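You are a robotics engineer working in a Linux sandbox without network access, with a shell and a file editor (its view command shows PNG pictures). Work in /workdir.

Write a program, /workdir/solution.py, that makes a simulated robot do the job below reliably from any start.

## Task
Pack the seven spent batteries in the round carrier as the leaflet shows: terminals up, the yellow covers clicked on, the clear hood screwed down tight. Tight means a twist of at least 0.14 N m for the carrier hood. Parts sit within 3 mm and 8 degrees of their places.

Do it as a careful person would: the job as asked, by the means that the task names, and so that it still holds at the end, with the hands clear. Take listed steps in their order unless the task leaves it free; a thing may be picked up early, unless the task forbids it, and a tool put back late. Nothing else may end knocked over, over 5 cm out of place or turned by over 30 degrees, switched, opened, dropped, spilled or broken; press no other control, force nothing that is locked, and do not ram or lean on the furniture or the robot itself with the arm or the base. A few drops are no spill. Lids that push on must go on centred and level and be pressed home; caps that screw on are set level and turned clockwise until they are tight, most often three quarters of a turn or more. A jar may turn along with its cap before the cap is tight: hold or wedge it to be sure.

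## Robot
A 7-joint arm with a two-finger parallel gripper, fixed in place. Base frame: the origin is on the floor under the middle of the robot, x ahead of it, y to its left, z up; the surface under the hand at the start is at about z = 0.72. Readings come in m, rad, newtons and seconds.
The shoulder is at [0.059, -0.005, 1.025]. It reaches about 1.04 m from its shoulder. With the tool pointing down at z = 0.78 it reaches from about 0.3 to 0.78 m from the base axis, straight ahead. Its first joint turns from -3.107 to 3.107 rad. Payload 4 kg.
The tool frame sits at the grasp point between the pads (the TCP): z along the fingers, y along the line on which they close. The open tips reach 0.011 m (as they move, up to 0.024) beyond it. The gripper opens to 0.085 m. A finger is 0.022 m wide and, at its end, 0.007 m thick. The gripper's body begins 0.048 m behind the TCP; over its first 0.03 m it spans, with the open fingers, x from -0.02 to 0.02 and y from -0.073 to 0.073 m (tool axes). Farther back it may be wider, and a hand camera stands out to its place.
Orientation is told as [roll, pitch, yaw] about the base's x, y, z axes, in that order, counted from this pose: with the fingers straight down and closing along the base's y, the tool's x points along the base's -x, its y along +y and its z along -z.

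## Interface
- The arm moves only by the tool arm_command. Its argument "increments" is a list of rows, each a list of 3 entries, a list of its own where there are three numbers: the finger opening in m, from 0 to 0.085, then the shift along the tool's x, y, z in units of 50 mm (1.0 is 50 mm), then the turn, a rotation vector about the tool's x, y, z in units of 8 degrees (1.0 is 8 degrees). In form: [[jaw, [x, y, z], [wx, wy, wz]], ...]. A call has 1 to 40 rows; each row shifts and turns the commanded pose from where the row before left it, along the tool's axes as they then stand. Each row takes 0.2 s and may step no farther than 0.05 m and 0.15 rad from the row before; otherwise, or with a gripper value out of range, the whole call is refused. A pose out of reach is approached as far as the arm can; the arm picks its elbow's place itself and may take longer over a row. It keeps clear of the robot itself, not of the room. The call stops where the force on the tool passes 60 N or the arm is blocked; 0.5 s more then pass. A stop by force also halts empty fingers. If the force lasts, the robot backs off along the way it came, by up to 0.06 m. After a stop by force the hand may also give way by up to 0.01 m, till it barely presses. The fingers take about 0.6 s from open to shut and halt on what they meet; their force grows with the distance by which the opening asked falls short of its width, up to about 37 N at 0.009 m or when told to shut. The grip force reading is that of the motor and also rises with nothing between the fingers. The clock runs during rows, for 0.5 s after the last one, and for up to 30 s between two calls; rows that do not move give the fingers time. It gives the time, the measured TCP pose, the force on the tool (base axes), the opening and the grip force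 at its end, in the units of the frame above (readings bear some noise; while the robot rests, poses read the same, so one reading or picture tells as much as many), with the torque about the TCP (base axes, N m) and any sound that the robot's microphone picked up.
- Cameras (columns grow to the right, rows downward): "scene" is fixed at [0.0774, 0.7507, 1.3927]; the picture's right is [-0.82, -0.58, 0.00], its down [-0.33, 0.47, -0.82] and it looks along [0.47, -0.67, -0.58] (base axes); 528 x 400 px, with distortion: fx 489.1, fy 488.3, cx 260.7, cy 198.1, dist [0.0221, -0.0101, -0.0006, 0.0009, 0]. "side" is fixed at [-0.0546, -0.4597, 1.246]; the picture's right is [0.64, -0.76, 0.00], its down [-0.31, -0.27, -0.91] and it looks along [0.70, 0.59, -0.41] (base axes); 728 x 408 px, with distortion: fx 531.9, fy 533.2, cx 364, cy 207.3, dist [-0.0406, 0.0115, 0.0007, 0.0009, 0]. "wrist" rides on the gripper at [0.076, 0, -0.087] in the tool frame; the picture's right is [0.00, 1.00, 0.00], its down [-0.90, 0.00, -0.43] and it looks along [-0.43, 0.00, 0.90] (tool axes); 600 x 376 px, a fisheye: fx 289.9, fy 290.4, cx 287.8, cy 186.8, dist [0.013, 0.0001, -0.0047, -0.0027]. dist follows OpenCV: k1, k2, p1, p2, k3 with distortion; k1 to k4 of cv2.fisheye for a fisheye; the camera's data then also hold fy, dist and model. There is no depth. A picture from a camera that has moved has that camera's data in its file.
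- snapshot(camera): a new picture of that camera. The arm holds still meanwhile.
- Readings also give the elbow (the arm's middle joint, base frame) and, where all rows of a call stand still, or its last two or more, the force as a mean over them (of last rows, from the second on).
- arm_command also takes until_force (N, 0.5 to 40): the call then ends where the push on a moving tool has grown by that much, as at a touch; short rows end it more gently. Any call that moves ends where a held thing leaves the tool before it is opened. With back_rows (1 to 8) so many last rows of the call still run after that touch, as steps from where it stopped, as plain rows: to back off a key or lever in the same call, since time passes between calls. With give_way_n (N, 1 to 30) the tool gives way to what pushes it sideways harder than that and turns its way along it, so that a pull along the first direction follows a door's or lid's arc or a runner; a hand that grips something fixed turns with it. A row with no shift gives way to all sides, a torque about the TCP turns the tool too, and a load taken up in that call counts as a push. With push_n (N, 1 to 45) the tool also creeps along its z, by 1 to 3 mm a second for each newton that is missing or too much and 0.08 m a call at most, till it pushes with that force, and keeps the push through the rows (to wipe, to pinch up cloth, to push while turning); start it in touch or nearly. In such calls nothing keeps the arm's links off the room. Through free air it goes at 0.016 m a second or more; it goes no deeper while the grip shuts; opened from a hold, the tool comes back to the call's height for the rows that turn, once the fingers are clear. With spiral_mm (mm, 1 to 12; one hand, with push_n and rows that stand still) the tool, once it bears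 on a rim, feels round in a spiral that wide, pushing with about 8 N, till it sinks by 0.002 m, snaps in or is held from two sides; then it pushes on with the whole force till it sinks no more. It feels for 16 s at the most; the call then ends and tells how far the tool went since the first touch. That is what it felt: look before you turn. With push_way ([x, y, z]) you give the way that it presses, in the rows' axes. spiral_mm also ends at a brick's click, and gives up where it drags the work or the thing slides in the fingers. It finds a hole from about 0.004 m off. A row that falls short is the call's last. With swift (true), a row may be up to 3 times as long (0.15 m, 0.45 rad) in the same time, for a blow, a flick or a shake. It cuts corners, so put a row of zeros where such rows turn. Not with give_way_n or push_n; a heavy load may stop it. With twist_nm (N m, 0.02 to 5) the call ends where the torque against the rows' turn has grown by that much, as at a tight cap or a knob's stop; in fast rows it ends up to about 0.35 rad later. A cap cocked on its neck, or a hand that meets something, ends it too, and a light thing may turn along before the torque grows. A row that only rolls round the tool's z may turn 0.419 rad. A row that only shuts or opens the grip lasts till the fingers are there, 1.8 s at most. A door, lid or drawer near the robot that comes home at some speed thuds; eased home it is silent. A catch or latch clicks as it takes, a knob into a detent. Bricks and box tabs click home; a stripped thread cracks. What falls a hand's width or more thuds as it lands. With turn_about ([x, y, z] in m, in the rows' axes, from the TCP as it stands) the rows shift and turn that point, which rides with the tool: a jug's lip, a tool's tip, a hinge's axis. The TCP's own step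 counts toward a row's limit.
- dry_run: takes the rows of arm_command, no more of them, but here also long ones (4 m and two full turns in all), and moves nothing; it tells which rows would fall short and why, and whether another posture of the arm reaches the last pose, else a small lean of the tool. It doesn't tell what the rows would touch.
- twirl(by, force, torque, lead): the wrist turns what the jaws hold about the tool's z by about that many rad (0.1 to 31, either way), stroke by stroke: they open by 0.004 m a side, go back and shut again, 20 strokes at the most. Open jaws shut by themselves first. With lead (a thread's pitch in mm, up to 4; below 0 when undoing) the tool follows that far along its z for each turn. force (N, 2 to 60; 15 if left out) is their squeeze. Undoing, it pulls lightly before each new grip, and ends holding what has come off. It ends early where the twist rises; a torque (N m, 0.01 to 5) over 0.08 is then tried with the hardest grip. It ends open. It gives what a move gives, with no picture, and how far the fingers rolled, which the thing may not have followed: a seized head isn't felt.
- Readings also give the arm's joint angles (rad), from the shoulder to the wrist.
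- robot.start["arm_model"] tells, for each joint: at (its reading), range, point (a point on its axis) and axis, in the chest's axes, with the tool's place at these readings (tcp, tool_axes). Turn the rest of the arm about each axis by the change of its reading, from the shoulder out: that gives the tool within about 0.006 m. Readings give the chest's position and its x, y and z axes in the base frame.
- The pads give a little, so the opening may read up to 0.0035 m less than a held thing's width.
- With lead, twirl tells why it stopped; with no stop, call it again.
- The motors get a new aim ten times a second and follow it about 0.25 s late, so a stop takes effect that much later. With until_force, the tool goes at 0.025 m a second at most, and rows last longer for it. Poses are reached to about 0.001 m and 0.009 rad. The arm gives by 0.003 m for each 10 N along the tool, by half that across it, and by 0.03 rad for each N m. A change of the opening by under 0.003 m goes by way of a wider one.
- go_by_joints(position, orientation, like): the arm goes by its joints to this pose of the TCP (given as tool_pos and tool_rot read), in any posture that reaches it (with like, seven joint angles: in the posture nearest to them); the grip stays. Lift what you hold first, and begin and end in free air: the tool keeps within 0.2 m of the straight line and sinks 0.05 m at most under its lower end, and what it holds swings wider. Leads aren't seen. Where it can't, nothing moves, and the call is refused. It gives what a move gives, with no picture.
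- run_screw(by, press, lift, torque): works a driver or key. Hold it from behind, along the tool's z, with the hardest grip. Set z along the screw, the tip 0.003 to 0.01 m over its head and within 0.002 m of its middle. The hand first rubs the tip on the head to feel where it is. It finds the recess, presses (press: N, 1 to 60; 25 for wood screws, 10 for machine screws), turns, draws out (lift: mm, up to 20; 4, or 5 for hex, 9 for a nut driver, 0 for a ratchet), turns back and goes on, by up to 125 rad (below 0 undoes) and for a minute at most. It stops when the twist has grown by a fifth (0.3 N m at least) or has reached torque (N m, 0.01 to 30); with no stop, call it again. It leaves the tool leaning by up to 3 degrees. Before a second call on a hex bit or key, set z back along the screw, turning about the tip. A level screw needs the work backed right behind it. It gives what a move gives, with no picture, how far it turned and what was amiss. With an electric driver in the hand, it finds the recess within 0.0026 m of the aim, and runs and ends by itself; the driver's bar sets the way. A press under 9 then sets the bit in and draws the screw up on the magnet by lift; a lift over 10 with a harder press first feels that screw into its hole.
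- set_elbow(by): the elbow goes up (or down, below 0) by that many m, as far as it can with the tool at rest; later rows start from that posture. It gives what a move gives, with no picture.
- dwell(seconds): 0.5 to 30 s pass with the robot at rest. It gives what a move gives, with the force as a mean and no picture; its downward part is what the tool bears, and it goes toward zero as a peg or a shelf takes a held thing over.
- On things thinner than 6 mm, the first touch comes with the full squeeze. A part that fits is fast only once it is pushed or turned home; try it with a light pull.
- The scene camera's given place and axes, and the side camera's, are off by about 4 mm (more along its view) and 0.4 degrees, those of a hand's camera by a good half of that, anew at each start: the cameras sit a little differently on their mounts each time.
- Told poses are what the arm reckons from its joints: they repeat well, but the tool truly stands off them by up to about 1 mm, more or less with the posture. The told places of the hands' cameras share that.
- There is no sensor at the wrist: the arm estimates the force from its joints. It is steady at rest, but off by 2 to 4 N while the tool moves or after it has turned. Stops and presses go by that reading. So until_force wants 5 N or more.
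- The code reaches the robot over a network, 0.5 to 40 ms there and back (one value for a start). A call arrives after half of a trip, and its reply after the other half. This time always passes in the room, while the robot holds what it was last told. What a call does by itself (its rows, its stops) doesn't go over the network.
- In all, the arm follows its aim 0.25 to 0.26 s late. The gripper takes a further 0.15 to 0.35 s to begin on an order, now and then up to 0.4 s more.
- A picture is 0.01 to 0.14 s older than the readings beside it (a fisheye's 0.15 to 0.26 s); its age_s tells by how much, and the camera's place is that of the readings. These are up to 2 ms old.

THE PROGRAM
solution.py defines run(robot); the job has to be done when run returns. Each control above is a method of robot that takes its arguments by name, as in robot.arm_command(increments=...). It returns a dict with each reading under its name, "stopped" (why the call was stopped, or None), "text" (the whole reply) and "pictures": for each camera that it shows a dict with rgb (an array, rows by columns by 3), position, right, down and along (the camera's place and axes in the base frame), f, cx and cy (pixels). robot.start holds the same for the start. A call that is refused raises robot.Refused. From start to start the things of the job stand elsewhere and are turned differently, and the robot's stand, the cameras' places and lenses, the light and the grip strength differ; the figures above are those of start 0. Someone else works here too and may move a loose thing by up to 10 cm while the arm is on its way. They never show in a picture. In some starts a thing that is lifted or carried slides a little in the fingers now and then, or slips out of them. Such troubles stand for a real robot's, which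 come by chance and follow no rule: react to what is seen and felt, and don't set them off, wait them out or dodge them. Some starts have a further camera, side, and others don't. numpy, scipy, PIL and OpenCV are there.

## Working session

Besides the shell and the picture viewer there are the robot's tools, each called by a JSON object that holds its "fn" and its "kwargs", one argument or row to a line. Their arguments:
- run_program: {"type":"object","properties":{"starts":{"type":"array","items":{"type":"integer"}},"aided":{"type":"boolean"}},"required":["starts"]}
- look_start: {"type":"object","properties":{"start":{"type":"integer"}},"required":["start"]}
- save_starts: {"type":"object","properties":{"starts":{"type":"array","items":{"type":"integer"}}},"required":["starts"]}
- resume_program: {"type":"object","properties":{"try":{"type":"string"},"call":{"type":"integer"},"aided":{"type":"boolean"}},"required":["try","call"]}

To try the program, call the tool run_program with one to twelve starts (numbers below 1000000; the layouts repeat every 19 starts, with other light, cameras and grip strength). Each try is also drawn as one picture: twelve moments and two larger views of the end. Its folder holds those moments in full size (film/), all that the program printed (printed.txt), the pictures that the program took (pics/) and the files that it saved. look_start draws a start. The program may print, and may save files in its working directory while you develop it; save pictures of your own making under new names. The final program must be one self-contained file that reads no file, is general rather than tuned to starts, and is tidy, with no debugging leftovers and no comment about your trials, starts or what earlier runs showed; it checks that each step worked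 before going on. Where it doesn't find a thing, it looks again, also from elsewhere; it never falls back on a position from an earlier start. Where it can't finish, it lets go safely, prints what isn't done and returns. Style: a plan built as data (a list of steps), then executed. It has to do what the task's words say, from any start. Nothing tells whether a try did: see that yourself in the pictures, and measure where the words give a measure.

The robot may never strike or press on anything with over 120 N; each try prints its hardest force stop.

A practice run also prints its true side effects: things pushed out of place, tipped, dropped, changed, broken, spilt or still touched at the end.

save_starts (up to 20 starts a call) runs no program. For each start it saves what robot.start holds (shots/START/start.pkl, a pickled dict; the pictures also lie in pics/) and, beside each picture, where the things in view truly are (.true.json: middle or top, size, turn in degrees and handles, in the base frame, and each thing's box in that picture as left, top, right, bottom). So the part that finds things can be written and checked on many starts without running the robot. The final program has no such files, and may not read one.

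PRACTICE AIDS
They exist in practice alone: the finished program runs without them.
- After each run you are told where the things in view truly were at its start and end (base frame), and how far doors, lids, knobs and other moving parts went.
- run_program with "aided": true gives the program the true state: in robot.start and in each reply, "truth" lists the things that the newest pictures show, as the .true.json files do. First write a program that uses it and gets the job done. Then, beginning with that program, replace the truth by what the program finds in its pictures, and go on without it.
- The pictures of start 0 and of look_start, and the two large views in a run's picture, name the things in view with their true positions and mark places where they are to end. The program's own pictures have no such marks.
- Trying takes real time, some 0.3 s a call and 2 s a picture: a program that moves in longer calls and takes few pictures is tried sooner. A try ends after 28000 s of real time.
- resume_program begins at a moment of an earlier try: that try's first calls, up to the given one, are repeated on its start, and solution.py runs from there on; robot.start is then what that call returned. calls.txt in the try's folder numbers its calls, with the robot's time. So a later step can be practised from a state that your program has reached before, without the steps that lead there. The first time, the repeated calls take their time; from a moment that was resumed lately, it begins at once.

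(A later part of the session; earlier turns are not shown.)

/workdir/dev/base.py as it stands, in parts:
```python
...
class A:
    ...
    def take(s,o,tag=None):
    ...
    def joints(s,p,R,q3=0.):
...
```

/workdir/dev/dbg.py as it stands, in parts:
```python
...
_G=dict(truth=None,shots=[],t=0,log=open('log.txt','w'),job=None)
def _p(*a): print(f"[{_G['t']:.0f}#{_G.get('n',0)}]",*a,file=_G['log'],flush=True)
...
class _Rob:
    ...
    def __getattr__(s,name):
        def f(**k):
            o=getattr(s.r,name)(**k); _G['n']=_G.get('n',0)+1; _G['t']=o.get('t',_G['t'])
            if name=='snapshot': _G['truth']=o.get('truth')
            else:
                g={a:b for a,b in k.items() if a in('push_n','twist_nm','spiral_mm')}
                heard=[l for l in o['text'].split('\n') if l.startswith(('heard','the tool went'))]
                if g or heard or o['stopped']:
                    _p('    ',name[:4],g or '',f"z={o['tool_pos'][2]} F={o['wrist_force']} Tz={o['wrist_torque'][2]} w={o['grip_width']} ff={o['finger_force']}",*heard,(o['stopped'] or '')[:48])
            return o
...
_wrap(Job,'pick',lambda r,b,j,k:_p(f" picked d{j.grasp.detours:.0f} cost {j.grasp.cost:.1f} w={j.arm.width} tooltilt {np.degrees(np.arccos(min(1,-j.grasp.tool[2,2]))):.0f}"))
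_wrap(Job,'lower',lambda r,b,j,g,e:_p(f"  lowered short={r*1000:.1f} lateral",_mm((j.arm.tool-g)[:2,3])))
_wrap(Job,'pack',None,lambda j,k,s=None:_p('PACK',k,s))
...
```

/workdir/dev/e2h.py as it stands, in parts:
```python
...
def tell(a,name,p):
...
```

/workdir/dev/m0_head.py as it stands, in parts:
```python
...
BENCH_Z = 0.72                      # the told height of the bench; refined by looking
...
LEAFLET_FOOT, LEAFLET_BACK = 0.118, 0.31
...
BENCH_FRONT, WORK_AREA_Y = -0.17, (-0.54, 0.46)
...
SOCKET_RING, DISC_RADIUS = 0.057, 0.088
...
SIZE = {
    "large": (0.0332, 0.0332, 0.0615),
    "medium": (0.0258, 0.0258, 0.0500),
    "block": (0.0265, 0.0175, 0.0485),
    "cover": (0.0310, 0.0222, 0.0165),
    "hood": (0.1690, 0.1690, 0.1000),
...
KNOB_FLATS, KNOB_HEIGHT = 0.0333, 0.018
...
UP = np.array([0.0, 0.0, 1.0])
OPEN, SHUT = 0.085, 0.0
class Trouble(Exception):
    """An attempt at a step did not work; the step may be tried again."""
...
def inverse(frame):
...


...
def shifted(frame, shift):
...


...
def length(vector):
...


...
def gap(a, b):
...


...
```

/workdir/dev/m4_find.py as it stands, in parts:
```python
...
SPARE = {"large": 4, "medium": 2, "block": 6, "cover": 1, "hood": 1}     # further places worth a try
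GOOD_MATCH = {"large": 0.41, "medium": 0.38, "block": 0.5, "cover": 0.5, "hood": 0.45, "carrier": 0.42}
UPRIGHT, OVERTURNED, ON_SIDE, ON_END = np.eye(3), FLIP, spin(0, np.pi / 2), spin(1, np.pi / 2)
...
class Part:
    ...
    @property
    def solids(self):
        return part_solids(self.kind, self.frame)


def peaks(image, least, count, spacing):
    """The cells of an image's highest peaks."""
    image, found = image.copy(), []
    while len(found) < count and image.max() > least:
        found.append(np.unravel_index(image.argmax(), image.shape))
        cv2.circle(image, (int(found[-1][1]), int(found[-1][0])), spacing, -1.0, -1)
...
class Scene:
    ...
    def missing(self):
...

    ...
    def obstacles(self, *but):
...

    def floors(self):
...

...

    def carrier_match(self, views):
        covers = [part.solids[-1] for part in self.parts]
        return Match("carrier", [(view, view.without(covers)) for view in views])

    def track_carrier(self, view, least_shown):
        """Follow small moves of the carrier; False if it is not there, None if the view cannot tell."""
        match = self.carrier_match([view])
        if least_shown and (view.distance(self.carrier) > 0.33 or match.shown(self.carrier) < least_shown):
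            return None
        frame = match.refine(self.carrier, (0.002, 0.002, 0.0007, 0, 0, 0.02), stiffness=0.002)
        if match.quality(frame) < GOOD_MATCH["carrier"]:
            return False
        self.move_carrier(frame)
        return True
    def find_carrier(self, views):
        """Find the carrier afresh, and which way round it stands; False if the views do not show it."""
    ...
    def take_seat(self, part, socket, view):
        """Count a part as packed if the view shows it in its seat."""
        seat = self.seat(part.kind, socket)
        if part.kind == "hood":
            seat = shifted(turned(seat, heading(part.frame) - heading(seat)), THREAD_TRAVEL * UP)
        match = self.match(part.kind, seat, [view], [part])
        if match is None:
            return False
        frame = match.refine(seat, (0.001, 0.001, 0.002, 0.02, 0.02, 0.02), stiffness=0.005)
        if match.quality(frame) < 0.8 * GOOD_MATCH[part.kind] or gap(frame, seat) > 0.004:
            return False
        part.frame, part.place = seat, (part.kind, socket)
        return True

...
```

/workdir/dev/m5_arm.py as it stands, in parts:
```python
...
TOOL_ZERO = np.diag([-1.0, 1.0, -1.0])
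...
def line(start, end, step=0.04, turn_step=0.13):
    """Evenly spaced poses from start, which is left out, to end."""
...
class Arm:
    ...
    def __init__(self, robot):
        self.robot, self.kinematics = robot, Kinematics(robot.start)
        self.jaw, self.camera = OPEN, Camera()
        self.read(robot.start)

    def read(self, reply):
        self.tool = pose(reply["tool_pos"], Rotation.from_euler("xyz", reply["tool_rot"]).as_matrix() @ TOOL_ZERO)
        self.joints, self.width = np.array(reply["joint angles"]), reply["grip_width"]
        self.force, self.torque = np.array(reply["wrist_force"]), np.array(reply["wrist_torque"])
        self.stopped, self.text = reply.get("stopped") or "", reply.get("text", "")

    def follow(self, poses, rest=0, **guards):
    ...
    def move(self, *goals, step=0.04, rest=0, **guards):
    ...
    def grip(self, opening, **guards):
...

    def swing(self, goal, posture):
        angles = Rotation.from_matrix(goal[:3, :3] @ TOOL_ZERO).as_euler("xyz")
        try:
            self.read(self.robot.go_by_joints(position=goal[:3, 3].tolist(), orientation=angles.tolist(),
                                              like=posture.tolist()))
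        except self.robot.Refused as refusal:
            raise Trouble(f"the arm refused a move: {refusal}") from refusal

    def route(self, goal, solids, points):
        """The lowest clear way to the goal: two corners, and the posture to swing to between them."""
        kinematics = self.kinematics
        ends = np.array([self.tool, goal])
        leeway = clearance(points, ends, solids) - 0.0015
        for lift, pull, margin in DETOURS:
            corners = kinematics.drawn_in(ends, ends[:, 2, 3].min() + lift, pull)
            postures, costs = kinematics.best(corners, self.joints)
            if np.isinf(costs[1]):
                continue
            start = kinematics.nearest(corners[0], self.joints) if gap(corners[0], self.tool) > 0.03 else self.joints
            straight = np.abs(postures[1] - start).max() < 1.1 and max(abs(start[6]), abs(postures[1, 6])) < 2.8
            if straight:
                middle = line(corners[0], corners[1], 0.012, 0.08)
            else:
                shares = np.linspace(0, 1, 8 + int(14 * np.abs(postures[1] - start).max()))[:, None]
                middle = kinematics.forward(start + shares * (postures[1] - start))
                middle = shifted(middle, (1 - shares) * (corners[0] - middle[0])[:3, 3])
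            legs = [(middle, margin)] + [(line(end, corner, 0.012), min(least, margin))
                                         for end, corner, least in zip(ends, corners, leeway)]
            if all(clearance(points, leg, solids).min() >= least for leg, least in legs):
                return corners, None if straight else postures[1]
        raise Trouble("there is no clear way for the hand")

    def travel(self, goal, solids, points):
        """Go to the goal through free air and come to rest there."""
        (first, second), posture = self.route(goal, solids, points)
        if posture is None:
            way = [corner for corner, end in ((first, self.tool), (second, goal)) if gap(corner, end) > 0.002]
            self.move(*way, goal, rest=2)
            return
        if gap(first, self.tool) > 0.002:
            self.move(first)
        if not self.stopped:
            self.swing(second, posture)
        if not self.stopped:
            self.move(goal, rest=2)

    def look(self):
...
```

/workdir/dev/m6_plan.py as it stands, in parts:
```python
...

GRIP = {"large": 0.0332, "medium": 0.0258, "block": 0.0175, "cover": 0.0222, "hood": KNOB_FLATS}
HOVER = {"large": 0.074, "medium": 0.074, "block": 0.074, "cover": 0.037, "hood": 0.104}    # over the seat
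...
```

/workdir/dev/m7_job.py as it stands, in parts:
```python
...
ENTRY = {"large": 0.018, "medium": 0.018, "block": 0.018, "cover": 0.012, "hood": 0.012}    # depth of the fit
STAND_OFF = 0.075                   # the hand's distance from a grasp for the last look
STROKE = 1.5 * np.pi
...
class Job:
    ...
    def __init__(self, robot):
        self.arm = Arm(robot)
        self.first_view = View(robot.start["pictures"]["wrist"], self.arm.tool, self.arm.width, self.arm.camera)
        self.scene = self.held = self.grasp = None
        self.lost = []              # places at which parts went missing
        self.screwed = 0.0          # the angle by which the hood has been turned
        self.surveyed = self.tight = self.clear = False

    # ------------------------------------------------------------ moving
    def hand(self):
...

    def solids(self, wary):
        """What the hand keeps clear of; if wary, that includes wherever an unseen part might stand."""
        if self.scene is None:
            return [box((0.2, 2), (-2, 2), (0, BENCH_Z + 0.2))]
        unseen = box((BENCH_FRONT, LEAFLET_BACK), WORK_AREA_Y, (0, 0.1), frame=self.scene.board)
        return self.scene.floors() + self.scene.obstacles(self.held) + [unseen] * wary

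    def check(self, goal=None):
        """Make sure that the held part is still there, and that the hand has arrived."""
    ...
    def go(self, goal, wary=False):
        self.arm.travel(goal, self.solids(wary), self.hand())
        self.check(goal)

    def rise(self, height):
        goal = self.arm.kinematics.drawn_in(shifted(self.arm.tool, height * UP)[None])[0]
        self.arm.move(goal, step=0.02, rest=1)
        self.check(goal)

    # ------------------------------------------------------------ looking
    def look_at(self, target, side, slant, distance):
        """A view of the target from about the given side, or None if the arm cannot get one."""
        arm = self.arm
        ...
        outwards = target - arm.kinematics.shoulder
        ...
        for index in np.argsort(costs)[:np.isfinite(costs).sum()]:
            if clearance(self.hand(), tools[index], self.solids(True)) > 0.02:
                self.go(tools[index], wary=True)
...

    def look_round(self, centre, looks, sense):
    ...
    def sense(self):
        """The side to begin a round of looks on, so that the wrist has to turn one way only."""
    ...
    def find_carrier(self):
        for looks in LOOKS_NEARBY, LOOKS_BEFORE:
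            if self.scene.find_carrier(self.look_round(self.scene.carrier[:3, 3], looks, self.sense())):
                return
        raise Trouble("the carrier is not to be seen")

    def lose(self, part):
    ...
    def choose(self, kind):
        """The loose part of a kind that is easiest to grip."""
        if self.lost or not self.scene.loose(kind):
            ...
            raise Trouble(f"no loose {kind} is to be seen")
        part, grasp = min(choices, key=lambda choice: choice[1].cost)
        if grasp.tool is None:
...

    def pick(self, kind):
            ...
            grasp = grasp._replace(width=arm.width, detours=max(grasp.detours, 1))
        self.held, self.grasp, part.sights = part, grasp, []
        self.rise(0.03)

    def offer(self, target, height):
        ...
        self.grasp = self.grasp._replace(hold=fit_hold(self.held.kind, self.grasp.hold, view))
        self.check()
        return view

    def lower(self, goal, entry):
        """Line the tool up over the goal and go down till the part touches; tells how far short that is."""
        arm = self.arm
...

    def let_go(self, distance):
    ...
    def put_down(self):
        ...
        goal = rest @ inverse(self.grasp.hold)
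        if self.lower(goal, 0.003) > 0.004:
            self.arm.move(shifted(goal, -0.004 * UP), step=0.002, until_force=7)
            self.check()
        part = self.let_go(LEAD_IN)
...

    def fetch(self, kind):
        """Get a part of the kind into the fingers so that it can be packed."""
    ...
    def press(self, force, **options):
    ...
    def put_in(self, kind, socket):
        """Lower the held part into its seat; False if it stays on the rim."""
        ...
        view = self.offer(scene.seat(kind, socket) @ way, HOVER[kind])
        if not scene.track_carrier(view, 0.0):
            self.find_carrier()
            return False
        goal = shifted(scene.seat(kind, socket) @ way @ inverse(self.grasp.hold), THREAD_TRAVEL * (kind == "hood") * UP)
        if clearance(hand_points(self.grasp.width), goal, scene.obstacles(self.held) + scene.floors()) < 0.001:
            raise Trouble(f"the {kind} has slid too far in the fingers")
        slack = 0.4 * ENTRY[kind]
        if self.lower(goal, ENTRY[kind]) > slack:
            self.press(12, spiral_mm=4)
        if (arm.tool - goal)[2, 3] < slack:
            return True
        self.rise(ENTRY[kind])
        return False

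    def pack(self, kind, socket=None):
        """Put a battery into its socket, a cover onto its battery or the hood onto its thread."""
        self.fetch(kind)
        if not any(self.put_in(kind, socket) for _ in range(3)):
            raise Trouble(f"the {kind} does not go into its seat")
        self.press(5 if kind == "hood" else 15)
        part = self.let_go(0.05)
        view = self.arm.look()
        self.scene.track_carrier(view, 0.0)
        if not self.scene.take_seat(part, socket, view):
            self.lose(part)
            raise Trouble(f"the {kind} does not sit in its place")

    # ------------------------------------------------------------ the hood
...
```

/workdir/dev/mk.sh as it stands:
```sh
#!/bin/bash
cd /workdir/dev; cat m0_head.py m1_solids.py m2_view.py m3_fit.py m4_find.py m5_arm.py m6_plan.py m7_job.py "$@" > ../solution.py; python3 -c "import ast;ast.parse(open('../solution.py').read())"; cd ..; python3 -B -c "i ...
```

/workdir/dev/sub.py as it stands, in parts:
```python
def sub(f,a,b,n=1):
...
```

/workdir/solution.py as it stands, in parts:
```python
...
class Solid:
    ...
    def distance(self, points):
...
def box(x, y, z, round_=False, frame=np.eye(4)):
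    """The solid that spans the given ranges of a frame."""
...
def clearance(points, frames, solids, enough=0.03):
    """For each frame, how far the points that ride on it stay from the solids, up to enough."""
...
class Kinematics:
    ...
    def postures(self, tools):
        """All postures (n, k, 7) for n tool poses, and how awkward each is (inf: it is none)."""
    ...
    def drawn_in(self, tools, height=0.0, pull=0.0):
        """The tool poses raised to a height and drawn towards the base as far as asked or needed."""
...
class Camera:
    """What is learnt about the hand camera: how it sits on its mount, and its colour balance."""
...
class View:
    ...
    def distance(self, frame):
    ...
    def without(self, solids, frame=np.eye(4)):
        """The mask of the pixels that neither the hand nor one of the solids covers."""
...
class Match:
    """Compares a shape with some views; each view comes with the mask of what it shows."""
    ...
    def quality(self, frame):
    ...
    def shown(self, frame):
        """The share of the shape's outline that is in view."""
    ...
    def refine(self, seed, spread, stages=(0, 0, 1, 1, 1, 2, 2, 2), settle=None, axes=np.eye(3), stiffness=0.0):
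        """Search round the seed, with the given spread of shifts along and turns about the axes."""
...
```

```bash
cd /workdir/dev; export OMP_NUM_THREADS=1 OPENBLAS_NUM_THREADS=1
cat > e2.py <<'E'
from sub import sub
sub('m0_head.py','"medium": (0.0258, 0.0258, 0.0500)','"medium": (0.0254, 0.0254, 0.0500)')
sub('m6_plan.py','GRIP = {"large": 0.0332, "medium": 0.0258, "block": 0.0175, "cover": 0.0222, "hood": KNOB_FLATS}','GRIP = {kind: size[1] for kind, size in SIZE.items()} | {"hood": KNOB_FLATS}')
f='m4_find.py'
sub(f,'''GOOD_MATCH = {"large": 0.41, "medium": 0.38, "block": 0.5, "cover": 0.5, "hood": 0.45, "carrier": 0.42}''',
'''GOOD_MATCH = {"large": 0.42, "medium": 0.42, "block": 0.5, "cover": 0.5, "hood": 0.45, "carrier": 0.42, "packed": 0.13}''')
sub(f,'''    def carrier_match(self, views):
        covers = [part.solids[-1] for part in self.parts]
        return Match("carrier", [(view, view.without(covers)) for view in views])

    def track_carrier(self, view, least_shown):
        """Follow small moves of the carrier; False if it is not there, None if the view cannot tell."""
        match = self.carrier_match([view])
        if least_shown and (view.distance(self.carrier) > 0.33 or match.shown(self.carrier) < least_shown):
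            return None
        frame = match.refine(self.carrier, (0.002, 0.002, 0.0007, 0, 0, 0.02), stiffness=0.002)
        if match.quality(frame) < GOOD_MATCH["carrier"]:
            return False
''','''    def on_carrier(self, frame, reach=DISC_RADIUS):
        return length((frame - self.carrier)[:2, 3]) < reach

    def carrier_match(self, views):
        """A match of the carrier's sockets or, if the hood is over them, of what is packed into it."""
        knobs = [part.solids[-1] for part in self.parts if part.kind == "hood" and self.on_carrier(part.frame, 0.03)]
        covers = knobs or [part.solids[-1] for part in self.parts]
        return Match("packed" if knobs else "carrier", [(view, view.without(covers)) for view in views])

    def track_carrier(self, view, least_shown):
        """Follow small moves of the carrier; False if it is not there, None if the view cannot tell."""
        match = self.carrier_match([view])
        if least_shown and (view.distance(self.carrier) > 0.33 or match.shown(self.carrier) < least_shown):
            return None
        frame = match.refine(self.carrier, (0.002, 0.002, 0.0007, 0, 0, 0.02), stiffness=0.002)
        if match.quality(frame) < GOOD_MATCH[match.kind]:
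            return False
''')
sub(f,'''        frame = match.refine(seat, (0.001, 0.001, 0.002, 0.02, 0.02, 0.02), stiffness=0.005)
        if match.quality(frame) < 0.8 * GOOD_MATCH[part.kind] or gap(frame, seat) > 0.004:
            return False''','''        frame = match.refine(seat, (0.0007, 0.0007, 0.0004, 0.01, 0.01, 0.02), (1, 1, 2, 2), stiffness=0.01)
        if match.quality(frame) < 0.8 * GOOD_MATCH[part.kind]:
            return False''')
f='m5_arm.py'
sub(f,'''        self.jaw, self.camera = OPEN, Camera()
''','''        self.jaw, self.camera = OPEN, Camera()
        self.snaps = 0              # how many have been heard
''')
sub(f,'''        self.stopped, self.text = reply.get("stopped") or "", reply.get("text", "")
''','''        self.stopped = reply.get("stopped") or ""
        self.snaps += any(line.startswith("heard") and "snap" in line for line in reply.get("text", "").splitlines())
''')
sub(f,'''    def swing(self, goal, posture):
        angles = Rotation.from_matrix(goal[:3, :3] @ TOOL_ZERO).as_euler("xyz")
        try:
            self.read(self.robot.go_by_joints(position=goal[:3, 3].tolist(), orientation=angles.tolist(),
                                              like=posture.tolist()))
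        except self.robot.Refused as refusal:
            raise Trouble(f"the arm refused a move: {refusal}") from refusal

    def route(self, goal, solids, points):
        """The lowest clear way to the goal: two corners, and the posture to swing to between them."""''',
'''    def swing(self, goal, posture, path):
        """Go by the joints into the posture or, if the arm will not, along the path that they would take."""
        angles = Rotation.from_matrix(goal[:3, :3] @ TOOL_ZERO).as_euler("xyz")
        try:
            self.read(self.robot.go_by_joints(position=goal[:3, 3].tolist(), orientation=angles.tolist(),
                                              like=posture.tolist()))
        except self.robot.Refused:
            self.move(*path[1:], goal)

    def route(self, goal, solids, unseen, points):
        """The lowest clear way to the goal: two corners, and the posture and path of a swing between them."""''')
sub(f,'''            legs = [(middle, margin)] + [(line(end, corner, 0.012), min(least, margin))
                                         for end, corner, least in zip(ends, corners, leeway)]
            if all(clearance(points, leg, solids).min() >= least for leg, least in legs):
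                return corners, None if straight else postures[1]
        raise Trouble("there is no clear way for the hand")

    def travel(self, goal, solids, points):
        """Go to the goal through free air and come to rest there."""
        (first, second), posture = self.route(goal, solids, points)
        if posture is None:''','''            legs = [(middle, solids + unseen, margin)] + [(line(end, corner, 0.012), solids, min(least, margin))
                                                          for end, corner, least in zip(ends, corners, leeway)]
            if all(clearance(points, leg, things).min() >= least for leg, things, least in legs):
                return corners, None if straight else (postures[1], middle)
        raise Trouble("there is no clear way for the hand")

    def travel(self, goal, solids, unseen, points):
        """Go to the goal and come to rest there, keeping the points clear of the solids and over the unseen."""
        (first, second), swing = self.route(goal, solids, unseen, points)
        if swing is None:''')
sub(f,"self.swing(second, posture)","self.swing(second, *swing)")
f='m7_job.py'
sub(f,'''    def solids(self, wary):
        """What the hand keeps clear of; if wary, that includes wherever an unseen part might stand."""
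        if self.scene is None:
            return [box((0.2, 2), (-2, 2), (0, BENCH_Z + 0.2))]
        unseen = box((BENCH_FRONT, LEAFLET_BACK), WORK_AREA_Y, (0, 0.1), frame=self.scene.board)
        return self.scene.floors() + self.scene.obstacles(self.held) + [unseen] * wary
''','''    def solids(self):
        return self.scene.floors() + self.scene.obstacles(self.held) if self.scene else []

    def unseen(self):
        """The space in which things may stand that have not been found."""
        if self.scene is None:
            return [box((0.2, 2), (-2, 2), (0, BENCH_Z + 0.2))]
        return [box((BENCH_FRONT, LEAFLET_BACK), WORK_AREA_Y, (0, 0.1), frame=self.scene.board)]
''')
sub(f,'''        self.arm.travel(goal, self.solids(wary), self.hand())
        self.check(goal)

    def rise(self, height):
        goal = self.arm.kinematics.drawn_in(shifted(self.arm.tool, height * UP)[None])[0]
        self.arm.move(goal, step=0.02, rest=1)
        self.check(goal)
''','''        wary = wary or (self.scene.missing() and gap(self.arm.tool, goal) > 0.06)
        self.arm.travel(goal, self.solids(), self.unseen() if wary else [], self.hand())
        self.check(goal)

    def rise(self, height):
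        self.arm.move(self.arm.kinematics.drawn_in(shifted(self.arm.tool, height * UP)[None])[0], step=0.02, rest=1)
        self.check()
''')
sub(f,"clearance(self.hand(), tools[index], self.solids(True)) > 0.02","clearance(self.hand(), tools[index], self.solids() + self.unseen()) > 0.02")
sub(f,'''        self.surveyed = self.tight = self.clear = False
''','''        self.surveyed = self.carrier_lost = self.tight = self.clear = False
''')
sub(f,'''            if self.scene.find_carrier(self.look_round(self.scene.carrier[:3, 3], looks, self.sense())):
                return
''','''            if self.scene.find_carrier(self.look_round(self.scene.carrier[:3, 3], looks, self.sense())):
                self.carrier_lost = False
                return
''')
sub(f,'''        part, grasp = min(choices, key=lambda choice: choice[1].cost)''',
'''        part, grasp = min(choices, key=lambda choice: choice[1].cost - 20 * self.scene.on_carrier(choice[0].frame))''')
sub(f,'''        """The loose part of a kind that is easiest to grip."""''','''        """The loose part of a kind that lies in the way on the carrier, or else is easiest to grip."""''')
sub(f,'''        self.held, self.grasp, part.sights = part, grasp, []
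''','''        stood_off = (inverse(grasp.tool) @ arm.tool)[:3, 3] * [1, 0, 1]
        self.held, self.grasp, part.sights = part, grasp._replace(hold=shifted(grasp.hold, -stood_off)), []
''')
sub(f,'''        """Line the tool up over the goal and go down till the part touches; tells how far short that is."""''','''        """Line the tool up over the goal and go down till the part touches."""''')
sub(f,'''        self.check()
        return (arm.tool - goal)[2, 3]
''','''        self.check()
''')
sub(f,'''        if self.lower(goal, 0.003) > 0.004:
''','''        self.lower(goal, 0.003)
        if (self.arm.tool - goal)[2, 3] > 0.004:
''')
sub(f,'''        if not scene.track_carrier(view, 0.0):
            self.find_carrier()
            return False
''','''        if not scene.track_carrier(view, 0.0):
            self.carrier_lost = True
            if kind == "hood":
                raise Trouble("the carrier is not under the hood")
            self.find_carrier()
            return False
''')
sub(f,'''        slack = 0.4 * ENTRY[kind]
        if self.lower(goal, ENTRY[kind]) > slack:
            self.press(12, spiral_mm=4)
        if (arm.tool - goal)[2, 3] < slack:
            return True
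''','''        snaps = arm.snaps

        def home():
            return arm.snaps > snaps if kind == "cover" else (arm.tool - goal)[2, 3] < 0.4 * ENTRY[kind]

        self.lower(goal, ENTRY[kind])
        if not home():
            self.press(PUSH[kind], spiral_mm=4)
        if home():
            self.press(PUSH[kind])
            return True
''')
sub(f,'''        self.fetch(kind)
        if not any(self.put_in(kind, socket) for _ in range(3)):
            raise Trouble(f"the {kind} does not go into its seat")
        self.press(5 if kind == "hood" else 15)
        part = self.let_go(0.05)
        view = self.arm.look()
        self.scene.track_carrier(view, 0.0)
        if not self.scene.take_seat(part, socket, view):
            self.lose(part)
            raise Trouble(f"the {kind} does not sit in its place")
''','''        if self.carrier_lost:
            self.find_carrier()
        self.fetch(kind)
        if not any(self.put_in(kind, socket) for _ in range(3)):
            raise Trouble(f"the {kind} does not go into its seat")
        part = self.let_go(0.05)
        further = (self.look_at(part.frame[:3, 3], side * self.sense(), 0.5, 0.2) for side in (1.5, -1.5))
        for view in filter(None, itertools.chain([self.arm.look()], further)):
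            self.scene.track_carrier(view, 0.0)
            if self.scene.take_seat(part, socket, view):
                return
        self.lose(part)
        raise Trouble(f"the {kind} does not sit in its place")
''')
sub(f,'''STAND_OFF = 0.075 ''','''PUSH = {"large": 15, "medium": 15, "block": 15, "cover": 18, "hood": 8}                     # newtons
STAND_OFF = 0.075 ''')
f='dbg.py'
sub(f,'''short={r*1000:.1f}''','''short={(j.arm.tool-g)[2,3]*1000:.1f}''')
sub(f,'''            o=getattr(s.r,name)(**k); _G''','''            try: o=getattr(s.r,name)(**k)
            except s.Refused as e: _p('REFUSED',name,str(e)[:60],_G['job'].arm.joints.round(2),np.round(k.get('like',0),2)); raise
            _G''')
E
python3 e2.py && ./mk.sh dbg.py && python3 -c "
import ast;ast.parse(open('../solution.py').read())"
```

```text
(no output)
```

{"fn": "run_program", "kwargs": {
  "starts": [0,1,21,34],
  "aided": true
}}

```text
start 0: the program ran to its end; ended at 555 s after 302 calls; force stops 0; side effects: none; picture: runs/013_start0/film.png
truly, at the start (base frame, m): large battery middle [0.536, -0.015, 0.76], turned 144.0 degrees; block battery middle [0.557, -0.193, 0.744], turned 67.0 degrees; medium battery middle [0.601, -0.161, 0.745], turned 98.0 degrees; block battery middle [0.511, 0.117, 0.744], turned -174.0 degrees; large battery middle [0.62, 0.035, 0.76], turned -174.0 degrees; block battery middle [0.736, -0.108, 0.753], turned 89.0 degrees; medium battery middle [0.65, -0.088, 0.754], turned 54.0 degrees; terminal cover middle [0.757, -0.178, 0.728], turned -64.0 degrees; terminal cover middle [0.525, -0.078, 0.735], turned 27.0 degrees; terminal cover middle [0.527, -0.137, 0.732], turned 167.0 degrees; carrier hood middle [0.595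, 0.421, 0.779], turned -165.0 degrees
truly, at the end (base frame, m): large battery middle [0.585, 0.155, 0.77], turned -177.0 degrees; block battery middle [0.585, 0.205, 0.763], turned 154.0 degrees; medium battery middle [0.672, 0.135, 0.764], turned -130.0 degrees; block battery middle [0.624, 0.125, 0.763], turned 77.0 degrees; large battery middle [0.693, 0.18, 0.77], turned -115.0 degrees; block battery middle [0.672, 0.225, 0.763], turned 51.0 degrees; medium battery middle [0.624, 0.236, 0.764], turned 52.0 degrees; terminal cover middle [0.672, 0.225, 0.784], turned 51.0 degrees; terminal cover middle [0.624, 0.125, 0.784], turned 77.0 degrees; terminal cover middle [0.585, 0.205, 0.784], turned -25.0 degrees; carrier hood middle [0.636, 0.18, 0.789], turned -128.0 degrees; battery carrier middle [0.636, 0.18, 0.779], turned -90.0 degrees; battery board middle [0.635, 0.18, 0.724], turned -90.0 degrees; leaflet middle [0.85, 0.18, 0.853], turned -90.0 degrees; green-marked carton top front flap middle [0.983, 0.311, 0.956], turned to -1.0 degrees (shut 90.0, open 0.0); green-marked carton middle [0.983, 0.311, 0.821], turned -93.0 degrees
truly, parts that move: red carton top front flap turns from 90 (shut) to 0 (open) degrees: -52.8 at the start, -52.8 to -52.8 on the way, -52.8 at the end; green-marked carton top front flap turns from 90 (shut) to 0 (open) degrees: -1 at the start, -1 to -1 on the way, -1 at the end; plain carton top front flap turns from 90 (shut) to 0 (open) degrees: 2 at the start, 2 to 2 on the way, 2 at the end; small carton top front flap turns from 90 (shut) to 0 (open) degrees: 48.2 at the start, 48.2 to 48.2 on the way, 48.2 at the end; small carton tape length turns from 0 (shut) to 165 (open) degrees: -90 at the start, -90 to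 -90 on the way, -90 at the end; plain carton tape length turns from 0 (shut) to 165 (open) degrees: -90 at the start, -90 to -90 on the way, -90 at the end; green-marked carton tape length turns from 0 (shut) to 165 (open) degrees: -90 at the start, -90 to -90 on the way, -90 at the end; foil-lined carton top front flap turns from 90 (shut) to 0 (open) degrees: -35.1 at the start, -35.1 to -35.1 on the way, -35.1 at the end
Could not put a medium battery into socket 7 this time: the medium slipped out of the fingers.
The carrier is packed and its hood is tight.

start 1: the program ran to its end; ended at 528 s after 290 calls; force stops 0; side effects: none; picture: runs/013_start1/film.png
truly, at the start (base frame, m): large battery middle [0.535, -0.1, 0.76], turned 36.0 degrees; block battery middle [0.517, -0.246, 0.744], turned -15.0 degrees; medium battery middle [0.672, -0.208, 0.754], turned 61.0 degrees; block battery middle [0.585, -0.126, 0.753], turned -91.0 degrees; large battery middle [0.779, -0.197, 0.751], turned 134.0 degrees; block battery middle [0.522, 0.227, 0.753], turned 2.0 degrees; medium battery middle [0.624, -0.043, 0.754], turned 74.0 degrees; terminal cover middle [0.739, -0.253, 0.728], turned -168.0 degrees; terminal cover middle [0.472, -0.163, 0.735], turned -50.0 degrees; terminal cover middle [0.604, -0.302, 0.728], turned 136.0 degrees; carrier hood middle [0.57, 0.384, 0.779], turned -76.0 degrees; battery carrier middle [0.585, 0.08, 0.779], turned -90.0 degrees; battery board middle [0.585, 0.08, 0.724], turned -90.0 degrees; leaflet middle [0.8, 0.08, 0.853], turned -90.0 degrees; plain carton top front flap middle [0.95, -0.114, 0.944], turned to 2.0 degrees (shut 90.0, open 0.0); plain carton middle [0.949, -0.114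, 0.816], turned -106.0 degrees
truly, at the end (base frame, m): large battery middle [0.644, 0.08, 0.77], turned 81.0 degrees; block battery middle [0.535, 0.106, 0.763], turned -26.0 degrees; medium battery middle [0.622, 0.036, 0.764], turned 98.0 degrees; block battery middle [0.622, 0.124, 0.763], turned -129.0 degrees; large battery middle [0.536, 0.055, 0.77], turned 74.0 degrees; block battery middle [0.574, 0.025, 0.763], turned 77.0 degrees; medium battery middle [0.574, 0.135, 0.764], turned 132.0 degrees; terminal cover middle [0.535, 0.106, 0.784], turned 154.0 degrees; terminal cover middle [0.574, 0.025, 0.784], turned 77.0 degrees; terminal cover middle [0.622, 0.124, 0.784], turned -128.0 degrees; carrier hood middle [0.587, 0.08, 0.789], turned 171.0 degrees; battery carrier middle [0.587, 0.08, 0.779], turned -90.0 degrees; battery board middle [0.585, 0.08, 0.724], turned -90.0 degrees; leaflet middle [0.8, 0.08, 0.853], turned -90.0 degrees; green-marked carton top front flap middle [0.933, 0.21, 0.956], turned to -1.0 degrees (shut 90.0, open 0.0); green-marked carton middle [0.933, 0.21, 0.821], turned -94.0 degrees
truly, parts that move: plain carton top front flap turns from 90 (shut) to 0 (open) degrees: 2 at the start, 2 to 2 on the way, 2 at the end; red carton top front flap turns from 90 (shut) to 0 (open) degrees: -52.8 at the start, -52.8 to -52.8 on the way, -52.8 at the end; green-marked carton top front flap turns from 90 (shut) to 0 (open) degrees: -1 at the start, -1 to -1 on the way, -1 at the end; small carton top front flap turns from 90 (shut) to 0 (open) degrees: 48.2 at the start, 48.2 to 48.2 on the way, 48.2 at the end; plain carton tape length turns from 0 (shut) to 165 (open) degrees: -90 at the start, -90 to -90 on the way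, -90 at the end; small carton tape length turns from 0 (shut) to 165 (open) degrees: -90 at the start, -90 to -90 on the way, -90 at the end; small carton far side panel turns from 0 (shut) to 88 (open) degrees: 0 at the start, 0 to 0 on the way, 0 at the end; green-marked carton tape length turns from 0 (shut) to 165 (open) degrees: -90 at the start, -90 to -90 on the way, -90 at the end
The carrier is packed and its hood is tight.

start 21: the program ran to its end; ended at 562 s after 303 calls; force stops 0; side effects: none; picture: runs/013_start21/film.png
truly, at the start (base frame, m): large battery middle [0.691, -0.119, 0.76], turned -26.0 degrees; block battery middle [0.782, -0.262, 0.733], turned -7.0 degrees; medium battery middle [0.768, -0.316, 0.745], turned -62.0 degrees; block battery middle [0.561, 0.015, 0.744], turned -37.0 degrees; large battery middle [0.763, -0.054, 0.76], turned 7.0 degrees; block battery middle [0.564, -0.259, 0.744], turned 103.0 degrees; medium battery middle [0.565, 0.189, 0.745], turned 123.0 degrees; terminal cover middle [0.658, -0.323, 0.728], turned -24.0 degrees; terminal cover middle [0.564, -0.161, 0.733], turned -62.0 degrees; terminal cover middle [0.614, -0.249, 0.728], turned -144.0 degrees; carrier hood middle [0.685, 0.288, 0.779], turned -90.0 degrees
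truly, at the end (base frame, m): large battery middle [0.744, 0.08, 0.77], turned 80.0 degrees; block battery middle [0.674, 0.025, 0.763], turned 77.0 degrees; medium battery middle [0.722, 0.035, 0.764], turned -69.0 degrees; block battery middle [0.636, 0.105, 0.763], turned -26.0 degrees; large battery middle [0.635, 0.055, 0.77], turned 64.0 degrees; block battery middle [0.723, 0.124, 0.763], turned 51.0 degrees; medium battery middle [0.674, 0.136, 0.764], turned 166.0 degrees; terminal cover middle [0.723, 0.124, 0.784], turned 51.0 degrees; terminal cover middle [0.674, 0.025, 0.784], turned 78.0 degrees; terminal cover middle [0.636, 0.105, 0.784], turned -26.0 degrees; carrier hood middle [0.686, 0.08, 0.789], turned 172.0 degrees; battery carrier middle [0.686, 0.08, 0.779], turned -90.0 degrees; battery board middle [0.685, 0.08, 0.724], turned -90.0 degrees; leaflet middle [0.908, 0.071, 0.853], turned -90.0 degrees; foil-lined carton top front flap middle [1.034, 0.045, 0.905], turned to -35.1 degrees (shut 90.0, open 0.0); green-marked carton top front flap middle [1.033, 0.21, 0.956], turned to -1.0 degrees (shut 90.0, open 0.0)
truly, parts that move: red carton top front flap turns from 90 (shut) to 0 (open) degrees: -52.8 at the start, -52.8 to -52.8 on the way, -52.8 at the end; green-marked carton top front flap turns from 90 (shut) to 0 (open) degrees: -1 at the start, -1 to -1 on the way, -1 at the end; foil-lined carton top front flap turns from 90 (shut) to 0 (open) degrees: -35.1 at the start, -35.1 to -35.1 on the way, -35.1 at the end; plain carton top front flap turns from 90 (shut) to 0 (open) degrees: 2 at the start, 2 to 2 on the way, 2 at the end; small carton top front flap turns from 90 (shut) to 0 (open) degrees: 48.2 at the start,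 48.2 to 48.2 on the way, 48.2 at the end; small carton tape length turns from 0 (shut) to 165 (open) degrees: -90 at the start, -90 to -90 on the way, -90 at the end; plain carton tape length turns from 0 (shut) to 165 (open) degrees: -90 at the start, -90 to -90 on the way, -90 at the end; green-marked carton tape length turns from 0 (shut) to 165 (open) degrees: -90 at the start, -90 to -90 on the way, -90 at the end
The carrier is packed and its hood is tight.

start 34: the program ran to its end; ended at 507 s after 279 calls; force stops 0; side effects: none; picture: runs/013_start34/film.png
truly, at the start (base frame, m): large battery middle [0.743, -0.213, 0.76], turned -75.0 degrees; block battery middle [0.563, -0.291, 0.744], turned 24.0 degrees; medium battery middle [0.564, -0.187, 0.745], turned -177.0 degrees; block battery middle [0.866, -0.218, 0.744], turned -104.0 degrees; large battery middle [0.68, -0.182, 0.76], turned -21.0 degrees; block battery middle [0.709, -0.367, 0.744], turned -119.0 degrees; medium battery middle [0.616, -0.297, 0.745], turned -43.0 degrees; terminal cover middle [0.671, -0.093, 0.737], turned -91.0 degrees; terminal cover middle [0.715, -0.114, 0.737], turned -163.0 degrees; terminal cover middle [0.605, -0.094, 0.737], turned -123.0 degrees; carrier hood middle [0.633, 0.309, 0.777], turned 154.0 degrees; battery carrier middle [0.685, 0.03, 0.779], turned -90.0 degrees; battery board middle [0.685, 0.03, 0.724], turned -90.0 degrees
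truly, at the end (base frame, m): large battery middle [0.636, 0.006, 0.77], turned -155.0 degrees; block battery middle [0.723, 0.075, 0.763], turned 51.0 degrees; medium battery middle [0.675, 0.086, 0.764], turned -121.0 degrees; block battery middle [0.675, -0.025, 0.763], turned -103.0 degrees; large battery middle [0.745, 0.03, 0.77], turned 40.0 degrees; block battery middle [0.637, 0.055, 0.763], turned -26.0 degrees; medium battery middle [0.723, -0.015, 0.764], turned 25.0 degrees; terminal cover middle [0.675, -0.025, 0.784], turned -103.0 degrees; terminal cover middle [0.637, 0.055, 0.784], turned 154.0 degrees; terminal cover middle [0.723, 0.075, 0.784], turned -129.0 degrees; carrier hood middle [0.687, 0.03, 0.789], turned -170.0 degrees; battery carrier middle [0.687, 0.03, 0.779], turned -90.0 degrees; battery board middle [0.685, 0.03, 0.724], turned -90.0 degrees; leaflet middle [0.9, 0.03, 0.853], turned -90.0 degrees; green-marked carton top front flap middle [1.033, 0.16, 0.956], turned to -1.0 degrees (shut 90.0, open 0.0); green-marked carton middle [1.033, 0.16, 0.821], turned -94.0 degrees
truly, parts that move: red carton top front flap turns from 90 (shut) to 0 (open) degrees: -52.8 at the start, -52.8 to -52.8 on the way, -52.8 at the end; green-marked carton top front flap turns from 90 (shut) to 0 (open) degrees: -1 at the start, -1 to -1 on the way, -1 at the end; plain carton top front flap turns from 90 (shut) to 0 (open) degrees: 2 at the start, 2 to 2 on the way, 2 at the end; small carton top front flap turns from 90 (shut) to 0 (open) degrees: 48.2 at the start, 48.2 to 48.2 on the way, 48.2 at the end; small carton tape length turns from 0 (shut) to 165 (open) degrees: -90 at the start, -90 to -90 on the way, -90 at the end; plain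 carton tape length turns from 0 (shut) to 165 (open) degrees: -90 at the start, -90 to -90 on the way, -90 at the end; green-marked carton tape length turns from 0 (shut) to 165 (open) degrees: -90 at the start, -90 to -90 on the way, -90 at the end; small carton far side panel turns from 0 (shut) to 88 (open) degrees: 0 at the start, 0 to 0 on the way, 0 at the end
The carrier is packed and its hood is tight.
```

```bash
cd /workdir; for s in 0 1 21 34; do echo == $s; grep -v "carrier pic.* True\|^\S*     [a-z]* \[" runs/013_start$s/log.txt | grep "TROUBLE\|REFUSED\|spiral\|gone\|False\|SEARCH\|find \|heard: [^s]\|cpu" | cut -c1-170; done; sed -n '/PACK hood/,$p' runs/013_start1/log.txt | cut -c1-190
```

```text
== 0
[32#20] find 9 views; missing {}
[146#74] TROUBLE the medium slipped out of the fingers
[148#75] SEARCH {'medium': 1} [[0.6, -0.161, 0.775]]
[165#83] find 3 views; missing {}
[182#91] REFUSED go_by_joints it found no way there; nothing moved [ 0.25  0.65  0.84  1.87 -0.88  0.69 -2.83] [ 0.36  0.99  0.    2.19 -0.88 -1.34 -0.03]
[541#289]   torque False 0.25 turns 4.02
[555#301] cpu 53
== 1
[30#20] find 9 views; missing {}
[372#212]      arm_ {'push_n': 18, 'spiral_mm': 4} z=0.804 F=[-0.9, 0.1, 2.5] Tz=0.0 w=0.0224 ff=29.6 the tool went since the first touch: [-0.0032, -0.001, -0.0089] hear
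[514#278]   torque False 0.36 turns 3.98
[528#290] cpu 50
== 21
[32#21] find 9 views; missing {}
[118#52]      arm_ {'push_n': 15, 'spiral_mm': 4} z=0.7926 F=[-0.1, -1.9, 0.6] Tz=-0.07 w=0.0328 ff=37.2 the tool went since the first touch: [-0.0012, -0.0009, 0.0] stop
[190#99]      arm_ {'push_n': 15, 'spiral_mm': 4} z=0.7922 F=[0.0, 0.5, 1.2] Tz=0.04 w=0.0252 ff=37.9 the tool went since the first touch: [0.0, -0.0026, -0.0175] stopped
[251#136]      arm_ {'push_n': 15, 'spiral_mm': 4} z=0.7904 F=[-3.7, 0.3, 0.0] Tz=-0.02 w=0.0176 ff=37.5 the tool went since the first touch: [-0.0012, -0.0005, -0.0175] 
[269#147] REFUSED go_by_joints it found no way there; nothing moved [-0.52  1.15  0.17  0.58 -0.68  1.3  -1.74] [ 0.    0.73 -0.    2.16 -0.63 -0.83  0.17]
[436#246]   carrier pic46 False moved (0.0 0.0 0.0) q=0.12 shown=0.90 err(1.8 -0.5 -0.6) tilt 0/0 dyaw 0
[548#290]   torque False -0.21 turns 4.15
[562#302] cpu 49
== 34
[30#20] find 9 views; missing {}
[507#279] cpu 52
[377#216] PACK hood None
[380#218]  sharpen pic44 hood True [0.572 0.384 0.82 ] moved (0.2 0.3 0.0) q=0.89 tilt 0 err(1.6 -0.4 0.1) tilt 0/0 dyaw 2
[387#222]  picked d0 cost 0.0 w=0.0336 tooltilt 0
[394#226]   hold pic45 (1.7 0.3 0.1) pitch -0.4 q=0.83 err(0.7 -0.8 -0.0) tilt 0/0 dyaw 1
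[394#226]   carrier pic45 True moved (-0.1 -0.4 -0.5) q=0.23 shown=0.91 err(0.7 -0.9 -0.6) tilt 0/0 dyaw -0
[403#230]      arm_  z=0.855 F=[0.9, -0.1, -2.2] Tz=0.19 w=0.0332 ff=28.8 stopped in row 9: the force on the tool changed 
[403#230]   lowered short=1.2 lateral (-0.3 0.5)
[404#231]      arm_ {'push_n': 8} z=0.855 F=[-1.6, -0.8, 5.9] Tz=0.03 w=0.0332 ff=29.4 
[407#234]   carrier pic46 True moved (-0.1 0.1 -0.5) q=0.25 shown=0.91 err(0.6 -0.8 -1.1) tilt 0/0 dyaw -0
[407#234]   seated pic46 True q=0.82 err(0.6 -0.8 -1.1) tilt 0/0 dyaw 0
[419#238]   knob pic47 True moved (-0.2 0.7 1.8) 1 off seat (-0.2 0.7 6.8) q=0.85 err(0.4 -0.1 0.7) tilt 0/0 dyaw 1
[429#241]      arm_ {'push_n': 6, 'twist_nm': 0.25} z=0.8546 F=[-2.0, -2.3, 4.3] Tz=-0.01 w=0.0332 ff=17.8 
[436#245]   knob pic48 True moved (0.2 0.0 -0.1) -1 off seat (-0.0 0.7 5.7) q=0.85 err(0.6 -0.0 0.6) tilt 0/0 dyaw -0
[446#248]      arm_ {'push_n': 6, 'twist_nm': 0.25} z=0.8536 F=[-3.3, -2.6, 4.8] Tz=-0.06 w=0.0332 ff=17.9 
[453#252]   knob pic49 True moved (0.2 0.2 -0.1) 0 off seat (0.2 1.0 4.7) q=0.86 err(0.8 0.2 0.6) tilt 0/0 dyaw -0
[463#255]      arm_ {'push_n': 6, 'twist_nm': 0.25} z=0.8525 F=[-0.8, -2.1, 5.5] Tz=0.16 w=0.0332 ff=18.0 
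[470#259]   knob pic50 True moved (-0.1 -0.2 -0.2) -2 off seat (0.1 0.7 3.5) q=0.86 err(0.7 -0.1 0.4) tilt 0/0 dyaw -2
[480#262]      arm_ {'push_n': 6, 'twist_nm': 0.25} z=0.8515 F=[-2.3, -0.9, 6.4] Tz=0.09 w=0.0332 ff=17.0 
[487#266]   knob pic51 True moved (0.4 0.1 0.3) 0 off seat (0.5 0.8 2.9) q=0.86 err(1.1 0.1 -0.3) tilt 0/0 dyaw 0
[496#269]      arm_ {'push_n': 6, 'twist_nm': 0.25} z=0.8505 F=[-0.6, -1.9, 4.8] Tz=0.06 w=0.0332 ff=17.9 
[498#270]      arm_ {'push_n': 10, 'twist_nm': 0.25} z=0.8504 F=[-3.7, -2.8, 9.3] Tz=0.18 w=0.0332 ff=17.6 
[505#274]   knob pic52 True moved (0.1 0.2 -0.2) 0 off seat (0.5 1.1 1.7) q=0.86 err(1.2 0.3 -0.4) tilt 0/0 dyaw -1
[513#277]      arm_ {'push_n': 10, 'twist_nm': 0.25} z=0.8495 F=[0.7, -2.7, 2.6] Tz=-0.09 w=0.0332 ff=18.0 stopped in row 19: the torque grew by the amount
[514#278]      arm_ {'push_n': 15} z=0.8495 F=[-2.1, -2.8, 14.9] Tz=0.36 w=0.0332 ff=18.0 
[514#278]   torque False 0.36 turns 3.98
[519#282]   knob pic53 True moved (0.1 -0.0 0.3) -3 off seat (0.6 1.0 1.7) q=0.86 err(0.2 0.3 0.6) tilt 0/0 dyaw -1
[522#285]      arm_ {'push_n': 10, 'twist_nm': 0.25} z=0.8496 F=[-1.3, 0.7, 1.3] Tz=0.0 w=0.0336 ff=18.4 stopped in row 3: the torque grew by the amount 
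[523#286]      arm_ {'push_n': 15} z=0.849 F=[-4.9, -2.5, 14.5] Tz=0.53 w=0.0344 ff=20.1 
[523#286]   torque True 0.53 turns 4.0
[526#289]   knob pic54 True moved (-0.0 0.3 0.1) 2 off seat (0.6 1.3 1.7) q=0.87 err(0.2 0.5 0.6) tilt 0/0 dyaw -1
[528#290] cpu 50
```

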